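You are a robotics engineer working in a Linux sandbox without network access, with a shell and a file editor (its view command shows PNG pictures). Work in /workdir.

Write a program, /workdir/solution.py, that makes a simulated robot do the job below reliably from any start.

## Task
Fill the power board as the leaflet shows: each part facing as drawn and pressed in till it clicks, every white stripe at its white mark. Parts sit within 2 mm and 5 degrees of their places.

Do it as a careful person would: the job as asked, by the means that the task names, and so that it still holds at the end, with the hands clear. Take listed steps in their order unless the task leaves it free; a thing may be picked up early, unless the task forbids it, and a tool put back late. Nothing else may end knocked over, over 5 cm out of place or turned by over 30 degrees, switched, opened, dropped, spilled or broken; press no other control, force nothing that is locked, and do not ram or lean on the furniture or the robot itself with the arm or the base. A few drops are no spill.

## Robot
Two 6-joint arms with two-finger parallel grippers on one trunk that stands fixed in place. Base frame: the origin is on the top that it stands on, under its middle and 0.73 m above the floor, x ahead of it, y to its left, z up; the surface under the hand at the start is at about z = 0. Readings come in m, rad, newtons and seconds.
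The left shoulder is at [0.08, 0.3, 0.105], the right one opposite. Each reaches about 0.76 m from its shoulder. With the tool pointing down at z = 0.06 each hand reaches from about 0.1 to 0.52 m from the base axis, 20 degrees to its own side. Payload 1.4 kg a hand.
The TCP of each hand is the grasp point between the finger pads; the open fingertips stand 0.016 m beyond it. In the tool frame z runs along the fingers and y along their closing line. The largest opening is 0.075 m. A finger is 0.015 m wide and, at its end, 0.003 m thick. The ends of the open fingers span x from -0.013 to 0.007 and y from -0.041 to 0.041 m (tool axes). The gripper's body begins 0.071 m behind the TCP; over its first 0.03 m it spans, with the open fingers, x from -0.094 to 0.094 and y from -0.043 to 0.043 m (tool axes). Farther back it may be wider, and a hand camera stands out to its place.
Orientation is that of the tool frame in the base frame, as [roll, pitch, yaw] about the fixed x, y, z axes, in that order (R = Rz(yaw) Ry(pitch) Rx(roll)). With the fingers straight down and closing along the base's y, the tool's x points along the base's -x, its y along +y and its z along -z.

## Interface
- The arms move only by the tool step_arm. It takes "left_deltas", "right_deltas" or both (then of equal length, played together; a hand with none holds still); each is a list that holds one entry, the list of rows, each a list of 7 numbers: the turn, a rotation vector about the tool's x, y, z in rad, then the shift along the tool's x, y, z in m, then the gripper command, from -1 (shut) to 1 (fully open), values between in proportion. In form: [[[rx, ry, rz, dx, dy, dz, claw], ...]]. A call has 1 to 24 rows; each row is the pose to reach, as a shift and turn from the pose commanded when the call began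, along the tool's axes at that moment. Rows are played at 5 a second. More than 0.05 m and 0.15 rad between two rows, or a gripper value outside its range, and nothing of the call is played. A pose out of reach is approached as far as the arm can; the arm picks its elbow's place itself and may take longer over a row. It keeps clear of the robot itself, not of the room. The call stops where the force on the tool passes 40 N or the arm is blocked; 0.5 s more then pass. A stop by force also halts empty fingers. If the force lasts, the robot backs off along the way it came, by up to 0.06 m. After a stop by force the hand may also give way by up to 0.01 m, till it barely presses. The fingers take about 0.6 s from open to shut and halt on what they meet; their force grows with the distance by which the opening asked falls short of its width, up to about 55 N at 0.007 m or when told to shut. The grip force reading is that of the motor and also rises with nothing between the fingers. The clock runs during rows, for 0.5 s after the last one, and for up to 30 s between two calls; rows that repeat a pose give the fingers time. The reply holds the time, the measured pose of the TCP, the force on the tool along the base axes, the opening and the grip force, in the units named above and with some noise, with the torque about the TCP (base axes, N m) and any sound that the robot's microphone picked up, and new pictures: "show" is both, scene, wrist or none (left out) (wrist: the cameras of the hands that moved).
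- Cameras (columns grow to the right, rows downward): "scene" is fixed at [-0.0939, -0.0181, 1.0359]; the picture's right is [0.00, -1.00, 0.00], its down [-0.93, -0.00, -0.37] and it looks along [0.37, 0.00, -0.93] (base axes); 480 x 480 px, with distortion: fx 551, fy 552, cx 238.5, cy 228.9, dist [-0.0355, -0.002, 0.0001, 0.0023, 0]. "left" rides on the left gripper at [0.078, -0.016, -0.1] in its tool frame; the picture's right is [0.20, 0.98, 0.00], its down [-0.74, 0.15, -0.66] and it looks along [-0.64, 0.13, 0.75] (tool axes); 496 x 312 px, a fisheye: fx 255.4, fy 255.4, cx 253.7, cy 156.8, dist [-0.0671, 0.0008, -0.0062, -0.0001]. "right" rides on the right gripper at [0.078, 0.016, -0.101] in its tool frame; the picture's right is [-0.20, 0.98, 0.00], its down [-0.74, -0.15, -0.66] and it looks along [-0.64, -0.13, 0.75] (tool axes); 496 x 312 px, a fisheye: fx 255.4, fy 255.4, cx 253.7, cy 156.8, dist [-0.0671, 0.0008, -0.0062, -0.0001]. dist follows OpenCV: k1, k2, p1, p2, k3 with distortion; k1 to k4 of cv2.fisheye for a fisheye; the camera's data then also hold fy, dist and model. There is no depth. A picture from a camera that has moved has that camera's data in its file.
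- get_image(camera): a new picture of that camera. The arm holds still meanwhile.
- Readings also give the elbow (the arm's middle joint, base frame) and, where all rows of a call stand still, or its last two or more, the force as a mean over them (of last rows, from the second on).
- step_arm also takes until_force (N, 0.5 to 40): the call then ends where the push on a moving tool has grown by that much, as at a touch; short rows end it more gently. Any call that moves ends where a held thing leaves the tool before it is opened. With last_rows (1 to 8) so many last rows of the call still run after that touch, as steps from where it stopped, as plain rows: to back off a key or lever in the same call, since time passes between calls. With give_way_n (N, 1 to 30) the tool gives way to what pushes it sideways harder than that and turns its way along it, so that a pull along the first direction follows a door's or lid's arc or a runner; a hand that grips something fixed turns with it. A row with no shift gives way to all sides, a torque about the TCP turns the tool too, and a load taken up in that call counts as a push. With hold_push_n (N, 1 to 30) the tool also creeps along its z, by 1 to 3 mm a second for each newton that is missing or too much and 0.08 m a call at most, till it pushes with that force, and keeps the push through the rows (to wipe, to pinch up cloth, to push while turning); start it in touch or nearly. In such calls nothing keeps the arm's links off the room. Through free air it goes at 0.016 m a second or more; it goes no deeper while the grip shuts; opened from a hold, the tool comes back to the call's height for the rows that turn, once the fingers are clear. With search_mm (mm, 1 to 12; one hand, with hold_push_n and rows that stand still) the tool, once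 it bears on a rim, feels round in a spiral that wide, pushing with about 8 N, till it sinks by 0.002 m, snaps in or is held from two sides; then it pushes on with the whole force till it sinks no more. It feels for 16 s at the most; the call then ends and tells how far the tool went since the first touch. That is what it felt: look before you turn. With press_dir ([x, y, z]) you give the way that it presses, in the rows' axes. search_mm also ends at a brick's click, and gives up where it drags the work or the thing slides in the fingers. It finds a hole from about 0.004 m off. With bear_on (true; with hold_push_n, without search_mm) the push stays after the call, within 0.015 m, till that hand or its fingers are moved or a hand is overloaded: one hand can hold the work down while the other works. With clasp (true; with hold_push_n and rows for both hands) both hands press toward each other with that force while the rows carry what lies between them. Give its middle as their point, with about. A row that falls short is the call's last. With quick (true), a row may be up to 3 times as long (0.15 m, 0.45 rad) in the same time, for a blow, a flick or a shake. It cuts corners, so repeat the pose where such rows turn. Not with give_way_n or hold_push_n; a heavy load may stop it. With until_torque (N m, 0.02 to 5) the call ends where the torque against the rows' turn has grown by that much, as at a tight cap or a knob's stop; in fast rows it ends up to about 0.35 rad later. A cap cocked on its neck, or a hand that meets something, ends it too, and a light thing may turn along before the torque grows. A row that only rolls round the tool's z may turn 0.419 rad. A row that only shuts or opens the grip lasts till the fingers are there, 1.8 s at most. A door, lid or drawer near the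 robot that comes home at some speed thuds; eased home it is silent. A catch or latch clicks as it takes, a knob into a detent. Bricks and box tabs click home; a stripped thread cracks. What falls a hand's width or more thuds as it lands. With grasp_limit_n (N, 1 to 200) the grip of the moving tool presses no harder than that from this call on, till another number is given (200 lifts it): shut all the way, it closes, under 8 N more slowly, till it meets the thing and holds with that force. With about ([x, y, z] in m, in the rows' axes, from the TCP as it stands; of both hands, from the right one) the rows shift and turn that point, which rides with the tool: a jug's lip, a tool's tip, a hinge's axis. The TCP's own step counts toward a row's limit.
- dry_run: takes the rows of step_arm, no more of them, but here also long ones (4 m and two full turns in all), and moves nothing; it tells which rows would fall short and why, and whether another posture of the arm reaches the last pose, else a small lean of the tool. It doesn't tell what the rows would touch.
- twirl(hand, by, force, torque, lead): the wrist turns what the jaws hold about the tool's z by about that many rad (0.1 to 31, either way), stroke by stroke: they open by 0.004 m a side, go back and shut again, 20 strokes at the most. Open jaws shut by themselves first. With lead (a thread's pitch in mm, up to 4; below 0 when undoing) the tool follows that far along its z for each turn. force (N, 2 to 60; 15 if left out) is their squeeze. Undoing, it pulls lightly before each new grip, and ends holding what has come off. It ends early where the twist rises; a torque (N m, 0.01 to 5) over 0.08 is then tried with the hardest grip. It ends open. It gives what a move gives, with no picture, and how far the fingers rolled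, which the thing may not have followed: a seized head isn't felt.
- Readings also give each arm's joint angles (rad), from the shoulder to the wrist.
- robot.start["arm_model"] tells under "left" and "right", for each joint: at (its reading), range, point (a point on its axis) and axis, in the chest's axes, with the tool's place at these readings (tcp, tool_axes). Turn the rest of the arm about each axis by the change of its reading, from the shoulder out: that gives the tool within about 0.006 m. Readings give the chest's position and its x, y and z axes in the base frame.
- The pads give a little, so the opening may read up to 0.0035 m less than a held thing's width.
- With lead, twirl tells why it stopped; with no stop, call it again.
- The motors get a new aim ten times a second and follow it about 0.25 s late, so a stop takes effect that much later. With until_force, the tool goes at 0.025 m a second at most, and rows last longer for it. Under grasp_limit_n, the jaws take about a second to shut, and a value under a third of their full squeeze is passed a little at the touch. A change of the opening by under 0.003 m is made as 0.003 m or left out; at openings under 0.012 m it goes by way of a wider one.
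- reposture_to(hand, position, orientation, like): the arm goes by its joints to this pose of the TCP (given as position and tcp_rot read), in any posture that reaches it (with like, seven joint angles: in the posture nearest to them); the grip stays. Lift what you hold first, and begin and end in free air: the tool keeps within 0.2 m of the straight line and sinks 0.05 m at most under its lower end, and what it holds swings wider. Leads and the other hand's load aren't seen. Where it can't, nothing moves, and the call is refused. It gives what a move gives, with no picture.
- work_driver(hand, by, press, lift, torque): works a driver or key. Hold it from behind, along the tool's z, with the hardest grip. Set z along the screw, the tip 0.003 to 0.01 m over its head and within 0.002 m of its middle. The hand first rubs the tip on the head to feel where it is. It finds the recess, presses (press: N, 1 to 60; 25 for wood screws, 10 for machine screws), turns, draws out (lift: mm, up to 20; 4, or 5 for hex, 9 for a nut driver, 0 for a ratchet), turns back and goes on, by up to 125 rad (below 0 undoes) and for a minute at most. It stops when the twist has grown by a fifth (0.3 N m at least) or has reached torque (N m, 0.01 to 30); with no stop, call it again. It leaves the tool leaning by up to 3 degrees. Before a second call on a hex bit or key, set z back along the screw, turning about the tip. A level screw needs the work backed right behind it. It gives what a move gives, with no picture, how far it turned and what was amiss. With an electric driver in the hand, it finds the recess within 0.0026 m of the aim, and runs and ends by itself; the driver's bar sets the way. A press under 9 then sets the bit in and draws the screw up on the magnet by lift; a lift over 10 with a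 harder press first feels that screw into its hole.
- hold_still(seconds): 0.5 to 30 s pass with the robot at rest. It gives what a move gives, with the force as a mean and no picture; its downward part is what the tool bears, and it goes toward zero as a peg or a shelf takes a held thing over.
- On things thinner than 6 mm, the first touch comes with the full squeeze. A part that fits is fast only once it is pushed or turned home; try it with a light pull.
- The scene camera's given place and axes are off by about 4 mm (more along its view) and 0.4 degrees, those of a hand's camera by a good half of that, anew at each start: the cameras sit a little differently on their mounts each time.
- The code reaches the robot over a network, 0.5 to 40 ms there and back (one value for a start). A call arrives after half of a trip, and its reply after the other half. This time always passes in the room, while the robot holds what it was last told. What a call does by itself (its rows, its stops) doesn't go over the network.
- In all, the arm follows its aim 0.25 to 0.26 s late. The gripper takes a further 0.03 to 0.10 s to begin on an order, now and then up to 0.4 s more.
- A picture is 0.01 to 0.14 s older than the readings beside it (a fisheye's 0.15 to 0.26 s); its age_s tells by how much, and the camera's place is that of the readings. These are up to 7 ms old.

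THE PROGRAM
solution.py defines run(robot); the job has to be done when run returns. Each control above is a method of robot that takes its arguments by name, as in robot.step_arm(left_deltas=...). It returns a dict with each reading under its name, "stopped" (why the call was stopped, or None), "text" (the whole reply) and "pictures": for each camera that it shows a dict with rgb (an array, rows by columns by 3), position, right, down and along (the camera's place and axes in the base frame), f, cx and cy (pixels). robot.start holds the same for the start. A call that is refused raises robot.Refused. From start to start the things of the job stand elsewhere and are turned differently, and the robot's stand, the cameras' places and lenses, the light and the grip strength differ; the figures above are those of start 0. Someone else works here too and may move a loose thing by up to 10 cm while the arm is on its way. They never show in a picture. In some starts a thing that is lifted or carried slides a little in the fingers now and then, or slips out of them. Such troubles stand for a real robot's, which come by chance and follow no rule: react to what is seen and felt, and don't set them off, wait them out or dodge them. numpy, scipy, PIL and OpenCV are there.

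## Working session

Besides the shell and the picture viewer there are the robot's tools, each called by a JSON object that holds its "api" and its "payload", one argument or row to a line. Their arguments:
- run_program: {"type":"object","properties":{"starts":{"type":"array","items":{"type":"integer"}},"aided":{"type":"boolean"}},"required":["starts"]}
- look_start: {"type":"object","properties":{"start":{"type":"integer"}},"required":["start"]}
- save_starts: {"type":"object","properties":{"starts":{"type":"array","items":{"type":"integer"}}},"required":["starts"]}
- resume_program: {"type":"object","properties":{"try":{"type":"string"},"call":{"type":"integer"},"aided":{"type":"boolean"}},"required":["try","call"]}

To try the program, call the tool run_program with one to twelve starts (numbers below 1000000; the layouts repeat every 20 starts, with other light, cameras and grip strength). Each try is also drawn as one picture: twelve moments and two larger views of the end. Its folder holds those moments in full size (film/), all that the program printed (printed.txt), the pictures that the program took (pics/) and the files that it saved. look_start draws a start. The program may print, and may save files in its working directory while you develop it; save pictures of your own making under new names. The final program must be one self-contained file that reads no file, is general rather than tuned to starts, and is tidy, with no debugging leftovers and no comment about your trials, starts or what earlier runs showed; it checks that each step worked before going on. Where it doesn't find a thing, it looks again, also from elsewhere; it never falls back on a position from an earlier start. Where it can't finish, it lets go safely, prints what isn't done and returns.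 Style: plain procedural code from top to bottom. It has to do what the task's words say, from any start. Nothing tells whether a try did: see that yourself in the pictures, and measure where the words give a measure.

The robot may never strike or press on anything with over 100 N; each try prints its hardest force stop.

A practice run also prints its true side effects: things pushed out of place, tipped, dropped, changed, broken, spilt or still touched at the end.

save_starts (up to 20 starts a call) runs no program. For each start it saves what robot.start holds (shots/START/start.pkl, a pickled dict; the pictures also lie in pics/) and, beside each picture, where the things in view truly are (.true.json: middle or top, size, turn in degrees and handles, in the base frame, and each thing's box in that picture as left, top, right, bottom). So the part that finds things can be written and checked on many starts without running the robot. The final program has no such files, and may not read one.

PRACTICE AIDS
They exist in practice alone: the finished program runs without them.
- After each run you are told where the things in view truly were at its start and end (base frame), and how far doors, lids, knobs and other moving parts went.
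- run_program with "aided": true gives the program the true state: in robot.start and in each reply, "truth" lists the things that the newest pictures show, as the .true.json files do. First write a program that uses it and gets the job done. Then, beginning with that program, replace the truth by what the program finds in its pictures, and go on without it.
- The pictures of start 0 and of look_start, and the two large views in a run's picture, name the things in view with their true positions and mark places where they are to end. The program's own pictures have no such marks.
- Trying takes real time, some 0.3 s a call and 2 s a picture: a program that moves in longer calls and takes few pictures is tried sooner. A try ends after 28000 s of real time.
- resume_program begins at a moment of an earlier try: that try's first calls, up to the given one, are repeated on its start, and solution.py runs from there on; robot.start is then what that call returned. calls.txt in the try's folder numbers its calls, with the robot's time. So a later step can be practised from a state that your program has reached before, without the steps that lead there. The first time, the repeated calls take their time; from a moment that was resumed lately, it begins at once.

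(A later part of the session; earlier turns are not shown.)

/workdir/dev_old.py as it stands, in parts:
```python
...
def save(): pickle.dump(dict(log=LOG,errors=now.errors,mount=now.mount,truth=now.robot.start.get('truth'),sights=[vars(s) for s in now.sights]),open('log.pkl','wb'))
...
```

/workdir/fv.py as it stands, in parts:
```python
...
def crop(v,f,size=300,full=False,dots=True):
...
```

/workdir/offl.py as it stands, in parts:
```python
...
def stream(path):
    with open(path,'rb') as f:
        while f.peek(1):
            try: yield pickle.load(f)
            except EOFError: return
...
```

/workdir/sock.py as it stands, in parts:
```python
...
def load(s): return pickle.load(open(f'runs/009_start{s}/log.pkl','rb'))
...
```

```bash
cd /workdir && cat dev.py | head -150; ls shots/14 shots/14/pics; python - <<'E'
import json
for t in json.load(open('shots/14/pics/000_scene.true.json')): print(t)
E
```

```text
from lib import *
import lib,pickle,time,os,inspect,traceback,resource
np.set_printoptions(precision=4,suppress=True,linewidth=200)
LIVE='runs' in os.getcwd() or 'x_start' in os.getcwd()
TRACE=open('trace.txt','w') if LIVE else None
def trace(*a):
    if TRACE: print(*[str(x).replace(', ',',') for x in a],file=TRACE,flush=True)
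def mm(v,d=1): return (np.asarray(v)*1000).round(d).tolist() if d else (np.asarray(v)*1000).round().astype(int).tolist()
def deg(v): return np.degrees(v).round(1).tolist()
def dump(name,d):
    if LIVE:
        with open(name,'ab') as f: pickle.dump(d,f)
def loads(path):
    out=[]
    with open(path,'rb') as f:
        while f.peek(1): out.append(pickle.load(f))
    return out
def said(r): return [l for l in r['text'].split('\n') if l and not l.startswith(('t:','left_','right_','chest','left joints','right joints'))]
KIND={'striped capacitor':'capacitor','board relay':'relay','ring choke':'choke','finned rectifier':'rectifier','board transformer':'transformer','terminal block':'terminal block','cartridge fuse':'fuse','control card':'control card','pink parts pad':'pink pad','grey parts pad':'grey pad'}
def true_pose(t):
    k=KIND[t['name']]; m=model_of(k)
    R=turn(np.radians(t['yaw'])*Z)@turn(np.radians(t['tilt'])*X)@turn((0 if k=='capacitor' else np.pi/2)*Z)
    if k=='fuse': R=turn(np.radians(t['yaw']+90)*Z)
    if 'pad' in k: return pose(R,[*t['centre'][:2],0])
    return pose(R,np.array(t['centre'])-R@m.middle)
def true_board(T):
    tr={x['name']:x for x in T}
    c=np.array(tr['gas nozzle']['centre'])-[.01,.4,0] if 'gas nozzle' in tr else np.array(tr['fan housing']['centre'])-[.01,-.405,0]
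    return shift([c[0],c[1],BOARD_TOP])
def true_things(T,B=None):
    B=true_board(T) if B is None else B
    return [new_thing(KIND[t['name']],board_pose()@inverse(B)@true_pose(t)) for t in T if t['name'] in KIND]
def off(thing,place,P=None):
    P=pose_of(thing) if P is None else P
    g=min((gap(place_pose(place)@s,P) for s in likenesses(thing.kind)),key=lambda g:np.linalg.norm(g[:3]))
    return f"t{deg(g[:3])} s{mm(P[:3,3]-place_pose(place)[:3,3])}"
def wrap(name):
    def deco(f):
        old=getattr(lib,name); new=lambda *a,**k: f(old,*a,**k); setattr(lib,name,new); globals()[name]=new
    return deco
STATE=Record(truth=[],pic=-1,log=[],pecks=0,known={},limit=1e9)
class Overtime(Exception): pass
def callers(n=2): return '/'.join([f.function for f in inspect.stack(0)[2:] if f.function not in('<lambda>','_','deco','<listcomp>','<genexpr>')][:n])
@wrap('play')
def _(old,aims,opening=None,**o):
    try: t='slip'; t=old(aims,opening,**o); return t
    finally:
        r=now.reading
        trace('   ',r['t'],callers(2),t or '',said(r) or '',*[f"{h[0]} p{mm(true_tool(h)[:3,3])} e{mm(now.aim[h]-read_joints(h),0)} f{r[h+'_ft_force']} w{r[h+'_width']*1000:.1f}" for h in aims])
def compact(v):
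    return dict(rgb=v.rgb.astype(np.uint8),lens=v.lens,camera=v.camera,hand=v.hand,marks=v.marks,board=board_pose(),balls=v.balls,t=now.reading['t'],q=getattr(v,'q',None),
                tool=tool_in(v,v.hand) if v.hand!='scene' else None,truth=STATE.truth,errors=now.errors,things=[(t.kind,pose_in(v,t),t.hand,t.place) for t in now.things])
@wrap('look')
def _(old,name):
    r=now.robot.get_image(camera=name); STATE.truth=r.get('truth',[]); STATE.known.update({(t['name'],tuple(np.round(t['centre'],2))):t for t in STATE.truth}); v=make_view(name,r['pictures'][name]); STATE.pic+=1; v.n=STATE.pic
    dump('views.pkl',compact(v)|dict(tag=callers(2))); trace(f'  view#{v.n} {name} m{v.marks}',callers(2),*(['SNAP'] if 'snap' in r.get('text','') else [])); return v
FITS=[0]
def truth_near(view,thing,P):
    c=carry(P,thing.model.middle); T=[t for t in STATE.truth if KIND.get(t['name'])==thing.kind]
    if not T or not hasattr(STATE,'B'): return ''
    t=min(T,key=lambda t:np.linalg.norm(t['centre']-c)); return f"true{mm(carry(board_pose()@inverse(STATE.B),np.array(t['centre']))-c,0)}y{t['yaw']:.0f}t{t['tilt']:.0f}"
@wrap('refit')
def _(old,views,thing,spread,flip=False):
    view=views[0]; start=pose_in(view,thing); score,P=old(views,thing,spread,flip); tag=callers(2)
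    dump('fits.pkl',dict(n=getattr(view,'n',-1),n2=getattr(views[-1],'n',-1),kind=thing.kind,start=start,P=P,score=score,tag=tag,spread=spread))
    g=gap(start,P); o=np.sort(thing.odds); second=(thing.odds.round(2).tolist() if len(o)==4 else np.round([thing.odds[3:34].max(),thing.odds[36:].max()],2).tolist() if len(o)>4 else '') if flip else ''
    trace(f"  fit#{FITS[0]} {thing.kind[:5]} s{score:.2f} t{deg(g[:3])} d{mm(carry(P,thing.model.middle)-carry(start,thing.model.middle))}",second,truth_near(view,thing,P)); FITS[0]+=1
    return score,P
def say_miss(hand,G): g=gap(true_tool(hand),G); return f"{deg(g[:3])}{mm(g[3:])}"
@wrap('settle')
def _(old,hand,G,*a,**k):
    m=say_miss(hand,G); r=old(hand,G,*a,**k); trace('  settle',m,'->',say_miss(hand,G)); return r
def step(name,letter):
    @wrap(name)
    def _(old,hand,*a):
        trace(name.upper(),hand,a[0].kind if a else '',now.reading['t']); STATE.pecks=0; r='slip'
        try: r=old(hand,*a); return r
        finally:
            STATE.log.append(letter+hand[0]+{True:'',False:'!',None:'?','slip':'SLIP'}[r]+(str(STATE.pecks) if STATE.pecks else '')); trace('=>',STATE.log[-1])
for n,l in (('pick','P'),('hand_over','H'),('insert','I'),('put_down','D'),('shove','G')): step(n,l)
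@wrap('peck')
def _(old,*a): STATE.pecks+=1; return old(*a)
@wrap('best_aim')
def _(old,*a): r=old(*a); trace(' aim',mm(r)); return r
@wrap('offset_from')
def _(old,place,view): r=old(place,view); trace(' landed' if 'seek' in callers(1) else ' pressed',mm(r),'tilt',mm(gap(place_pose(place),pose_in(view,now.held[view.hand]))[:2],0)); return r
@wrap('watch')
def _(old,hand,thing):
    t=time.process_time(); r=old(hand,thing); c=(true_tool(hand)@camera_mount(hand))[:3,3]-middle_of(thing); o=(true_tool(thing.hand)@camera_mount(thing.hand))[:3,3]-middle_of(thing)
    trace(' watch',r,mm(c,0),'angle',deg(np.arccos(unit(c)@unit(o))),f'cpu{time.process_time()-t:.1f}')
    if not r: STATE.log.append('nowatch')
    return r
def judge(thing):
    T=[t for t in STATE.known.values() if KIND.get(t['name'])==thing.kind]; P=pose_of(thing); F=board_pose()@inverse(STATE.B)
    if not T: return 9,9
    t=min(T,key=lambda t:np.linalg.norm(carry(F,np.array(t['centre']))-middle_of(thing))); d=np.linalg.norm((carry(F,np.array(t['centre']))-middle_of(thing))[:3 if thing.kind in GRIPS else 2]); Q=F@true_pose(t); k=thing.kind
    S=likenesses(k) if k in GRIPS else pose(turns(2,np.array([0,np.pi])))
    return d,abs(min(np.linalg.norm(gap(Q@s,P)[:3]) for s in S) if k not in('fuse','capacitor') else np.arccos(min(abs(P[:3,1]@Q[:3,1]),1)) if k=='fuse' else np.arccos(P[2,2].clip(-1,1))-np.radians(t['tilt']))
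@wrap('examine')
def _(old,thing):
    trace('EXAMINE',thing.kind,now.reading['t'],mm(middle_of(thing),0)); STATE.known={}; old(thing); d,a=judge(thing)
    s=f"E{thing.clearness or 0:.1f}"+(f"({d*1000:.0f}/{np.degrees(a):.0f})" if (d>.005 or a>.12) and d<1 else ''); STATE.log.append(s); trace('=>',s,mm(middle_of(thing),0),thing.odds[:4].round(1))
    dump('fits.pkl',dict(n=STATE.pic,kind=thing.kind,start=pose_of(thing),P=pose_of(thing),score=thing.clearness or 0,tag='examine')); trace(f'  fit#{FITS[0]} examine'); FITS[0]+=1
@wrap('search')
def _(old,*a,**k):
    trace('SEARCH',a,now.reading['t']); STATE.known={}; before=list(now.things); old(*a,**k); new=[t for t in now.things if not any(t is b for b in before)]
    s=f"S{a[0]}+{len(new)}"+''.join(f"({t.kind[:3]}{d*1000:.0f}/{np.degrees(an):.0f})" for t in new for d,an in [judge(t)] if d>.012)+''.join('-'+k[:3] for k in CUES if missing(k)); STATE.log.append(s); trace('=>',s)
@wrap('press_on_top')
def _(old,*a): STATE.log.append('top'); trace(' TOP'); return old(*a)
@wrap('push')
def _(old,hand,point,force,twist=0):
    c=now.clicks; r=old(hand,point,force,twist)
    if now.clicks>c: STATE.log.append(f'{force:.0f}N'+'t'*(twist!=0))
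    if r: STATE.log.append('blk')
    return r
@wrap('lose')
def _(old,thing): trace('LOSE',thing.kind); STATE.log.append('lose-'+thing.kind[:3]); old(thing)
@wrap('way_on')
def _(old,hand,thing,place,grasps,slack=0):
    w=old(hand,thing,place,grasps,slack); trace(' way',hand,len(grasps.T),w and f"{w.cost:.1f} {'direct' if w.take is None else 'over' if hasattr(w.take,'same') else 'twice'} w{w.grasp.width*1000:.0f} hold{w.grasp.hold*1000:.1f}"+(f" take w{w.take.width*1000:.0f} hold{w.take.hold*1000:.1f}" if w.take else '')); return w
@wrap('fill')
def _(old,place):
    trace('FILL',place,PLACES[place][0]); STATE.log=[]; t=now.reading['t']; r=False
    try: r=old(place); return r
    finally: print(place,PLACES[place][0][:3],*STATE.log,f"{now.reading['t']-t:.0f}s",'' if r else 'FAILED',flush=True)
@wrap('next_step')
def _(old,place):
    if now.reading['t']>STATE.limit: raise Overtime
    try: return old(place)
    except InterruptedError: raise
    except Exception: print(traceback.format_exc()[-500:]); raise
def verdict():
    """true state of each place, from the truth that goes with pictures of the board"""
    STATE.known={}; look('scene'); T=list(STATE.known.values()); out=[]
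    for i,(k,p) in enumerate(PLACES):
        want=STATE.B[:2,3]+np.array(p[:2])*MM+[.001*(k=='rectifier')-.005*(k=='control card'),0]; C=[t for t in T if KIND.get(t['name'])==k]
        if not C: out.append(f'{i}unseen'); continue
        t=min(C,key=lambda t:np.linalg.norm(t['centre'][:2]-want)); d=np.linalg.norm(t['centre'][:2]-want); a=(t['yaw']+90+180)%360-180
        if k in('fuse','choke'): a=(a+90)%180-90
        dz=t['centre'][2]-[.029,.029,.029,.029,.028,.034,.037,.044,.038,.043,.043,.043][i]
        if d>.0022 or abs(a)>3 or abs(dz)>.0012 or (k!='fuse' and t['tilt']>2): out.append(f"{i}{k[:3]}:d{d*1000:.0f}z{dz*1000:.0f}a{a:.0f}t{t['tilt']:.0f}")
    print('VERDICT',*out or ['ALL OK'])
def usage(): print(f"t{now.reading['t']:.0f} cpu{time.process_time():.0f} mem{resource.getrusage(0).ru_maxrss//1024}")
shots/14:
pics
start.pkl

shots/14/pics:
000_left.json
000_left.png
000_left.true.json
000_right.json
000_right.png
000_right.true.json
000_scene.json
000_scene.png
000_scene.true.json
time_s
things
```

```bash
cd /workdir && python - <<'E'
import json,numpy as np
for t in json.load(open('shots/14/pics/000_scene.true.json'))['things']:
    if 'pad' in t['name'] or 'choke' in t['name']: print(t)
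for s in range(20):
    T={}
    for c in ('scene','left','right'):
        for t in json.load(open(f'shots/{s}/pics/000_{c}.true.json'))['things']: T[t['name'],tuple(t['centre'])]=t
    pads=[t for t in T.values() if 'pad' in t['name']]
    out=[]
    for t in T.values():
        if t['name'].split()[-1] in('capacitor','relay','choke','rectifier','transformer','block','card'):
            on=''
            for p in pads:
                a=np.radians(p['yaw']); d=np.array(t['centre'][:2])-p['centre'][:2]; u=np.array([[np.cos(a),np.sin(a)],[-np.sin(a),np.cos(a)]])@d
                if (abs(u)<np.array(p['size'][:2])/2+.01).all(): on=p['name'][:4]
            if abs(t['tilt']-90)>12 and not(t['name'].endswith('transformer') and abs(t['tilt']-139)<5): out.append(f"{t['name'].split()[-1][:5]} t{t['tilt']:.0f} z{t['centre'][2]*1000:.0f} {on}")
    print(s,out)
E
```

```text
{'name': 'ring choke', 'centre': [0.419, 0.128, 0.026], 'size': [0.032, 0.018, 0.038], 'yaw': 44.0, 'tilt': 0, 'foot_top_z': [0.007, 0.045], 'box': [147, 216, 166, 233]}
{'name': 'grey parts pad', 'centre': [0.35, -0.305, 0.011], 'size': [0.12, 0.21, 0.021], 'yaw': -90.0, 'tilt': 0, 'foot_top_z': [0.0, 0.021], 'box': [324, 133, 423, 242]}
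0 []
1 ['trans t105 z19 ']
2 ['card t106 z11 ']
3 []
4 ['relay t14 z17 ']
5 ['choke t5 z28 pink']
6 ['choke t70 z13 ']
7 []
8 []
9 []
10 []
11 ['relay t111 z12 ']
12 []
13 []
14 ['choke t0 z26 ']
15 ['capac t103 z23 ']
16 []
17 []
18 []
19 ['choke t71 z13 ']
```

{"api": "look_start", "payload": {
  "start": 14
}}

```text
t: 0.0
left_position: [0.3977, 0.2949, 0.1144]
left_tcp_rot: [-3.133, -0.01, -3.136]
left_ft_force: [-0.8, 0.8, -0.2]
left_torque: [-0.02, -0.02, 0.0]
left_width: 0.075
left_gripper_force: 0.0
left_joint angles: [0.009, 0.44, 0.0, 1.33, 1.382, 1.562, 0.014]
left_elbow: [0.1921, 0.2988, 0.344]
right_position: [0.3982, -0.2945, 0.1218]
right_tcp_rot: [3.13, -0.019, 3.135]
right_ft_force: [0.2, -0.3, -0.2]
right_torque: [0.02, -0.02, -0.01]
right_width: 0.075
right_gripper_force: 0.1
right_joint angles: [0.009, 0.454, 0.0, 1.283, 1.424, 1.559, 0.014]
right_elbow: [0.1961, -0.2989, 0.342]
chest position: [-0.0001, -0.0002, 0.105]
chest axes: [[1.0, 0.0, 0.0], [0.0, 1.0, 0.0], [0.0, 0.0, 1.0]]
pictures: runs/023_start14/pics/000_scene.png, runs/023_start14/pics/000_right.png, runs/023_start14/pics/000_left.png
```

```bash
cd /workdir && python - <<'E'
from PIL import Image
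a=Image.open('shots/14/pics/000_scene.png').crop((90,150,230,290)).resize((700,700),Image.LANCZOS)
b=Image.open('shots/5/pics/000_scene.png').resize((700,700),Image.LANCZOS)
c=Image.new('RGB',(1400,700)); c.paste(a,(0,0)); c.paste(b,(700,0)); c.save('v/a.png')
import json
for s in (5,14):
  for cam in('scene','left'):
    for t in json.load(open(f'shots/{s}/pics/000_{cam}.true.json'))['things']:
        if 'pad' in t['name'] or 'choke' in t['name']: print(s,cam,t)
E
awk '/^FILL 5/{f=1} /^FILL 6/{f=0} f' runs/022_start14/trace.txt | head -60 | cut -c1-200
```

```text
5 scene {'name': 'ring choke', 'centre': [0.258, 0.147, 0.028], 'size': [0.032, 0.018, 0.038], 'yaw': -118.0, 'tilt': 5, 'foot_top_z': [0.008, 0.048], 'box': [166, 213, 181, 227]}
5 scene {'name': 'pink parts pad', 'centre': [0.346, 0.207, 0.006], 'size': [0.12, 0.21, 0.012], 'yaw': -93.0, 'tilt': 0, 'foot_top_z': [0.0, 0.012], 'box': [121, 140, 191, 230]}
5 scene {'name': 'grey parts pad', 'centre': [0.35, -0.205, 0.011], 'size': [0.12, 0.21, 0.021], 'yaw': -90.0, 'tilt': 0, 'foot_top_z': [0.0, 0.021], 'box': [299, 162, 359, 253]}
5 left {'name': 'ring choke', 'centre': [0.258, 0.147, 0.028], 'size': [0.032, 0.018, 0.038], 'yaw': -118.0, 'tilt': 5, 'foot_top_z': [0.008, 0.048], 'box': [79, -86, 144, -41]}
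5 left {'name': 'pink parts pad', 'centre': [0.346, 0.207, 0.006], 'size': [0.12, 0.21, 0.012], 'yaw': -93.0, 'tilt': 0, 'foot_top_z': [0.0, 0.012], 'box': [48, -104, 282, 128]}
5 left {'name': 'grey parts pad', 'centre': [0.35, -0.205, 0.011], 'size': [0.12, 0.21, 0.021], 'yaw': -90.0, 'tilt': 0, 'foot_top_z': [0.0, 0.021]}
14 scene {'name': 'ring choke', 'centre': [0.419, 0.128, 0.026], 'size': [0.032, 0.018, 0.038], 'yaw': 44.0, 'tilt': 0, 'foot_top_z': [0.007, 0.045], 'box': [147, 216, 166, 233]}
14 scene {'name': 'grey parts pad', 'centre': [0.35, -0.305, 0.011], 'size': [0.12, 0.21, 0.021], 'yaw': -90.0, 'tilt': 0, 'foot_top_z': [0.0, 0.021], 'box': [324, 133, 423, 242]}
14 left {'name': 'ring choke', 'centre': [0.419, 0.128, 0.026], 'size': [0.032, 0.018, 0.038], 'yaw': 44.0, 'tilt': 0, 'foot_top_z': [0.007, 0.045], 'box': [71, 57, 113, 102]}
14 left {'name': 'grey parts pad', 'centre': [0.35, -0.305, 0.011], 'size': [0.12, 0.21, 0.021], 'yaw': -90.0, 'tilt': 0, 'foot_top_z': [0.0, 0.021]}
FILL 5 choke
EXAMINE choke 518.7 [418,127,25]
    521.3 follow/travel   l p[410.6,128.5,115.2] e[-3,-33,21,4,9,-13] f[4.3,-2.7,1.6] w24.0
  view#100 left m13 examine/take_stock
    525.6 follow/travel   l p[388.6,140.5,90.0] e[-7,-15,12,-13,-13,6] f[3.3,-2.3,1.0] w24.0
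  view#101 left m0 examine/take_stock
=> E1.1 [418,127,26] [ 0. -7.]
  fit#58 examine
 way left 1578 0.3 direct w12 hold9.1
 way right 329 3.0 direct w12 hold8.0
PICK left choke 525.6
    529.1 follow/travel   r p[300.3,-419.4,173.3] e[-6,-11,-8,6,14,-17] f[1.0,1.3,-1.0] w41.8
    530.2 grip/pick   l p[388.5,140.5,90.0] e[-7,-15,12,-13,-13,5] f[3.0,0.2,0.1] w26.9
    532.4 follow/travel   l p[413.3,127.5,84.2] e[2,20,-17,11,12,-13] f[-4.5,2.5,-2.2] w26.9
  view#102 left m0 pick/take_up
  fit#59 choke s0.83 t[0.3,2.9,2.1] d[-0.0,-0.6,0.0]  true[1,0,0]y44t0
    534.5 follow/glide   l p[413.7,118.3,57.8] e[3,15,-11,-8,12,9] f[-4.1,3.0,-2.2] w26.9
    535.6 follow/settle   l p[411.1,118.8,58.3] e[1,14,-8,5,6,-14] f[-3.8,2.1,-0.6] w26.9
  settle [-0.2,-0.0,0.1][0.1,1.9,-0.4] -> [0.4,0.1,-0.5][-1.2,-0.3,0.3]
  view#103 left m0 pick/take_up
  fit#60 choke s0.94 t[-0.5,1.2,1.6] d[-0.7,-0.8,0.4]  true[1,1,-1]y44t0
    537.8 follow/glide   l p[412.9,120.8,38.9] e[-8,18,16,-15,-9,9] f[-0.6,0.6,1.8] w26.9
    539.0 follow/settle   l p[414.0,122.3,37.2] e[-7,16,12,-11,12,8] f[-0.1,-0.1,2.0] w26.9
  settle [0.1,-0.1,-0.2][-1.3,-0.3,1.1] -> [0.3,0.2,0.6][0.2,-0.4,-0.9]
    540.7 follow/glide   l p[413.6,122.2,33.8] e[-7,16,11,-10,-7,-10] f[0.7,-0.9,1.4] w26.9
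    542.0 grip/close_on   l p[413.8,122.1,33.8] e[-6,16,10,-8,-5,-7] f[-0.4,-0.5,4.1] w12.2
    543.5 follow/glide   l p[414.3,124.8,42.6] e[-3,-36,-27,22,-13,0] f[-0.6,-0.4,-7.5] w12.1
    545.3 follow/glide   l p[416.0,121.1,76.1] e[3,-44,-23,26,-15,0] f[2.2,-0.2,-4.0] w12.1
  view#104 left m0 hold_look/pick
  fit#61 choke s0.70 t[-2.6,1.1,0.4] d[1.6,1.1,-0.6]  true[1,0,0]y47t3
=> Pl
 way left 1 0.6 direct w12 hold5.0
INSERT left choke 545.3
    548.9 follow/travel   l p[342.1,-90.0,79.3] e[1,-5,11,-5,6,-5] f[0.9,0.6,-2.6] w12.1
  view#105 left m0 hold_look/insert
  fit#62 choke s0.84 t[0.3,0.2,0.1] d[0.0,-0.7,-0.9]  true[0,-1,1]y-92t4
    551.6 follow/glide   l p[348.7,-84.5,72.8] e[1,-6,30,-28,-6,4] f[2.1,-5.4,6.9] w12.1
    555.4 follow/travel   r p[451.6,-120.3,89.7] e[4,20,11,7,-24,9] f[0.8,-0.7,1.5] w41.8
 watch True [125,-17,149] angle 72.6 cpu1.2
  view#106 left m1 hold_look/insert
  view#107 right m1 hold_look/insert
  fit#63 choke s0.82 t[-0.1,0.6,0.2] d[0.1,-0.4,-0.4]  true[0,0,1]y-89t5
 aim [-0.0,0.0,0.0,-0.2]
    558.8 peck/seek_and_press   l p[349.2,-92.7,71.0] e[-6,56,21,4,0,-19] f[-3.6,4.2,5.3] w12.1
  view#108 left m1 hold_look/seek_and_press
  fit#64 choke s0.79 t[-0.1,-1.8,0.4] d[-0.5,-0.7,-0.6]  true[0,1,3]y-90t6
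 landed [3.5,-8.9,27.4,6.8] tilt [-53,-33]
    560.2 follow/glide   l p[349.7,-92.8,72.2] e[-5,18,-28,22,2,-13] f[-5.9,4.2,-0.4] w12.1
 aim [-0.0,0.0,0.0,-0.2]
    563.1 peck/seek_and_press   l p[349.6,-93.1,71.2] e[-5,65,5,34,0,-17] f[-4.2,4.3,5.8] w12.1
  view#109 left m1 hold_look/seek_and_press
  fit#65 choke s0.77 t[0.1,-0.9,0.5] d[-0.2,-0.0,-0.0]  true[0,0,2]y-91t7
 landed [3.9,-9.7,27.8,-1.3] tilt [-70,-43]
    564.5 follow/glide   l p[349.8,-93.5,72.4] e[-5,16,-23,18,2,-11] f[-3.3,2.2,0.1] w12.1
 aim [-0.0,0.0,0.0,-0.2]
    567.4 peck/seek_and_press   l p[349.6,-94.0,71.2] e[-6,61,7,39,1,-12] f[-3.4,3.2,6.0] w12.1
  view#110 left m1 hold_look/seek_and_press
  fit#66 choke s0.76 t[0.1,-1.1,0.3] d[-0.4,-0.1,-0.0]  true[0,1,2]y-91t7
 landed [3.8,-10.8,27.8,-7.3] tilt [-76,-48]
    568.8 follow/glide   l p[349.9,-93.6,74.5] e[-5,7,-2,-6,3,-3] f[-4.5,6.6,-3.7] w12.1
```

View /workdir/v/a.png

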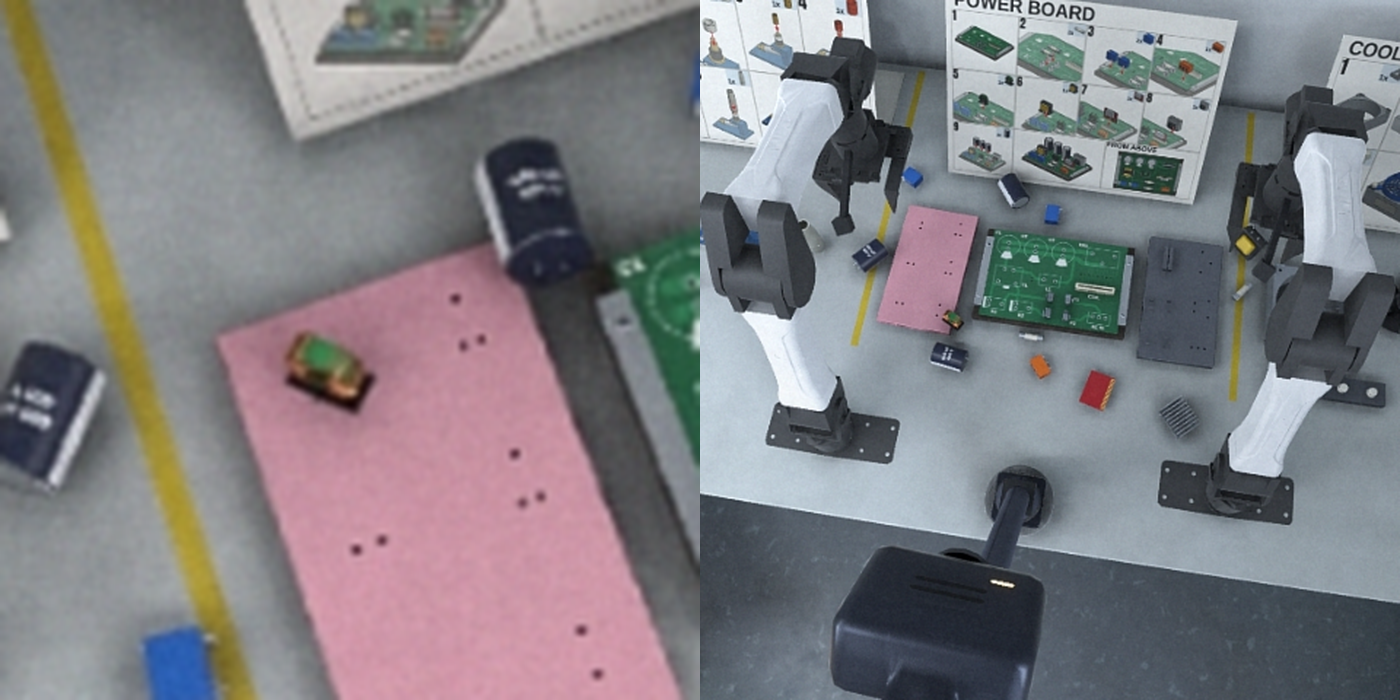

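```bash
cd /workdir && ls -d runs/*start{5,25,45,65,14,34,54} 2>/dev/null; grep -l "PICK.*choke" runs/*start{5,25,45,65}/trace.txt 2>/dev/null; python - <<'E'
from offl import *
last=None
for i,v in enumerate(stream('runs/022_start14/views.pkl')):
    for t in v['truth']:
        if 'pink' in t['name']:
            s=(t['centre'],t['yaw'],t['tilt'])
            if s!=last: print(i,v['t'],s,[ (u['centre'],u['yaw'],u['tilt']) for u in v['truth'] if 'choke' in u['name']])
            last=s
    if i>135: break
E
cat src/25_room.py | sed -n '1,161p' | grep -n "^def \|^[A-Z_]* =" 
```

```text
runs/007_start14
runs/007_start5
runs/009_start5
runs/010_start5
runs/011_start5
runs/012_start5
runs/014_start5
runs/017_start5
runs/019_start5
runs/022_start14
runs/023_start14
2 14.6 ([0.349, 0.105, 0.006], -90.0, 0) [([0.419, 0.128, 0.026], 44.0, 0)]
104 545.3 ([0.353, 0.101, 0.048], -87.0, 4) [([0.422, 0.127, 0.068], 47.0, 3)]
105 548.9 ([0.384, -0.039, 0.046], 126.0, 4) [([0.343, -0.097, 0.072], -92.0, 4)]
106 555.4 ([0.394, -0.034, 0.045], 126.0, 7) [([0.353, -0.093, 0.065], -89.0, 5)]
108 558.8 ([0.399, -0.047, 0.043], 117.0, 8) [([0.351, -0.1, 0.065], -90.0, 6)]
109 563.1 ([0.4, -0.048, 0.043], 117.0, 8) [([0.351, -0.101, 0.065], -91.0, 7)]
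110 567.4 ([0.4, -0.049, 0.043], 116.0, 8) [([0.351, -0.101, 0.065], -91.0, 7)]
113 580.5 ([0.4, -0.047, 0.043], 116.0, 8) [([0.351, -0.1, 0.065], -91.0, 8)]
115 589.0 ([0.399, -0.047, 0.043], 116.0, 8) [([0.351, -0.099, 0.065], -91.0, 8)]
116 597.6 ([0.399, -0.053, 0.043], 115.0, 8) [([0.348, -0.092, 0.085], -91.0, 3)]
117 606.0 ([0.4, -0.055, 0.042], 115.0, 7) [([0.347, -0.092, 0.069], -90.0, 4)]
119 609.3 ([0.401, -0.056, 0.042], 115.0, 7) [([0.348, -0.093, 0.069], -90.0, 5)]
120 613.7 ([0.401, -0.057, 0.042], 115.0, 7) [([0.349, -0.094, 0.068], -91.0, 6)]
123 626.7 ([0.402, -0.057, 0.042], 114.0, 7) [([0.352, -0.096, 0.068], -91.0, 7)]
126 639.6 ([0.402, -0.058, 0.042], 114.0, 7) [([0.352, -0.095, 0.068], -91.0, 7)]
128 656.4 ([0.403, -0.059, 0.042], 115.0, 7) [([0.347, -0.09, 0.069], -90.0, 5)]
130 659.8 ([0.403, -0.06, 0.042], 115.0, 7) [([0.348, -0.091, 0.069], -90.0, 5)]
132 668.8 ([0.404, -0.06, 0.042], 115.0, 7) [([0.35, -0.093, 0.069], -90.0, 6)]
134 677.5 ([0.404, -0.061, 0.042], 115.0, 7) [([0.351, -0.093, 0.069], -91.0, 7)]
5:FINGER = [(16, -11, 5, 3), (-10, -26, 8, 10), (-35, -56, 8, 19), (-50, -88, 8, 24)]
6:ARM_BALLS = [(1, 0, 0, 70, 40), (1, 0, 0, 135, 40), (1, 0, 0, 200, 40), (1, 0, 0, 264, 50), (2, 35, 0, 50, 42), (2, 95, 0, 60, 35),
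8:BENCH = [(-79, 79, -121, 121, 14), (-75.5, 75.5, -111, 111, 21.5), (-61, 61, 106, 121, 25), (-61, 61, -121, -106, 25),
11:LEAFLETS = [(-800, -352), (-221, 221), (318, 820)]
14:def finger_balls():
24:FINGER_BALLS = finger_balls()
27:def hand_balls(hand, opening):
35:def move_balls(M, balls):
40:def arm_balls(hand, q):
45:def block(M, low, high):
51:def foot_blocks():
55:def fixed_blocks():
64:def block_distances(balls, blocks):
76:def ball_distance(a, b):
83:def rough_balls(hand, opening, load=()):
90:def width_of(hand):
94:def body_balls(hand, q, opening=None):
99:def self_room(hand, q, opening):
108:def clearance(hand, q, blocks, other=None, opening=None):
116:def within_limits(q, margin=0.05):
120:def way_is_free(hand, path, blocks, other, ends):
127:def find_way(hand, goal, blocks):
143:def depth_image(view, balls, blocks):
```

```bash
cd /workdir && cat ed.py; sed -n '83,141p' src/25_room.py; grep -n "pad" src/05_shapes.py
```

```text
def sub(f,a,b,n=None):
    f=__import__('glob').glob('/workdir/src/'+f+'*')[0] if f[0].isdigit() else '/workdir/'+f
    s=open(f).read(); assert a in s,(f,a); assert n is not None or s.count(a)==1,('many',f,a); open(f,'w').write(s.replace(a,b))
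def swap(f,name,new):
    import re
    f=__import__('glob').glob('/workdir/src/'+f+'*')[0]; s=open(f).read()
    m=re.search(r'^(@cache\n)?def '+name+r'\(.*?(?=\n\n\n|\Z)',s,re.S|re.M); assert m,name
    tail=s[m.end():]; new=new.strip('\n')
    open(f,'w').write(s[:m.start()]+new+(tail if new and tail else '\n' if new else tail.lstrip('\n')))
def rough_balls(hand, opening, load=()):
    """Fewer and larger balls round the gripper and its load."""
    finger = np.array([(-3, 2, 9, 9), (-7, 4, -6, 16), (-8, 8, -28, 18), (-35, 8, -30, 18), (-10, 12, -48, 18), (-42, 12, -50, 18),
                       (-72, 12, -52, 18)]) * MM + [0, opening / 2, 0, 0]
    return np.concatenate([finger, finger * [1, -1, 1, 1], hand_balls(hand, opening)[2 * len(FINGER_BALLS):], np.reshape(load, (-1, 4))])


def width_of(hand):
    return now.reading[hand + "_width"]


def body_balls(hand, q, opening=None):
    tool = rough_balls(hand, width_of(hand) if opening is None else opening, load_balls(hand))
    return np.concatenate([arm_balls(hand, q), move_balls(tool_pose(hand, q), tool)], -2)


def self_room(hand, q, opening):
    """The room that is left before the robot's controller, which goes by the joints' readings, keeps the hand off the feet or its upper arm."""
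    frames, balls = links(hand, q - now.errors[ARM_ERRORS[hand]][:6]), rough_balls(hand, opening)
    feet = [block(now.base[hand] @ shift([0.06, y, 0]), (-17, -wide, 0), (17, wide, top)) for y in (-0.3, 0.3) for wide, top in ((82, 48), (17, 150))]
    upper_arm = [block(np.eye(4), (-34, -15, -22), (18, 15, 264))]
    return np.minimum(block_distances(move_balls(frames[-1], balls), feet),
                      block_distances(move_balls(inverse(frames[1]) @ frames[-1], balls), upper_arm)).min(-1) - 0.018


def clearance(hand, q, blocks, other=None, opening=None):
    """The room round the arm at each set of joint angles. The other arm's balls count as 1 cm larger."""
    opening = width_of(hand) if opening is None else opening
    balls = body_balls(hand, q, opening)
    room = np.minimum(block_distances(balls[..., 2:, :], blocks).min(-1), self_room(hand, q, opening))
    return room if other is None else np.minimum(room, ball_distance(balls, other) - 0.01)


def within_limits(q, margin=0.05):
    return ((q > LIMITS[:, 0] + margin) & (q < LIMITS[:, 1] - margin)).all(-1)


def way_is_free(hand, path, blocks, other, ends):
    """Whether the arm keeps 2 cm clear along the path, or nearly as much as its ends have, near them."""
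    fine = np.concatenate([np.linspace(a, b, int(abs(b - a).max() / 0.07) + 2) for a, b in zip(path, path[1:])])
    needed = np.minimum.reduce([np.minimum(room - 0.003 + 0.05 * abs(fine - q).max(1), 0.02) for q, room in ends])
    return all((clearance(hand, fine[k::4], blocks, other) > needed[k::4]).all() for k in (2, 0, 1, 3) if len(fine) > k)


def find_way(hand, goal, blocks):
    """A path of joint angles to the goal, straight or by way of one or two other postures; None where there is none."""
    start, other = true_joints(hand), body_balls(OTHER[hand], true_joints(OTHER[hand]))
    ends = [(q, clearance(hand, q, blocks, other)) for q in (start, goal)]
    if way_is_free(hand, [start, goal], blocks, other, ends):
        return [goal]
    count = 500
    scatter = now.chance.normal(size=(count, 1, 6)) * now.chance.uniform(0.05, 0.6, (count, 1, 1)) * [0.7, 1, 1, 1, 0.7, 0.7]
    shares = np.sort(now.chance.uniform(-0.3, 1.3, (count, 2, 1)).clip(0, 1), 1)
    vias = start + shares * (goal - start) + scatter
    vias = vias[within_limits(vias).all(1)]
    vias = vias[(clearance(hand, vias, blocks, other) > 0.02).all(1)]
    lengths = [sum(np.linalg.norm(b - a) for a, b in zip([start, *via], [*via, goal])) for via in vias]
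    return next(([*via, goal] for via in vias[np.argsort(lengths)] if way_is_free(hand, [start, *via, goal], blocks, other, ends)), None)

49:    "pink pad": [box("pink", (-105, 105), (-60, 60), (0, 12))],
50:    "grey pad": [box("slate", (-105, 105), (-60, 60), (0, 12))],
```

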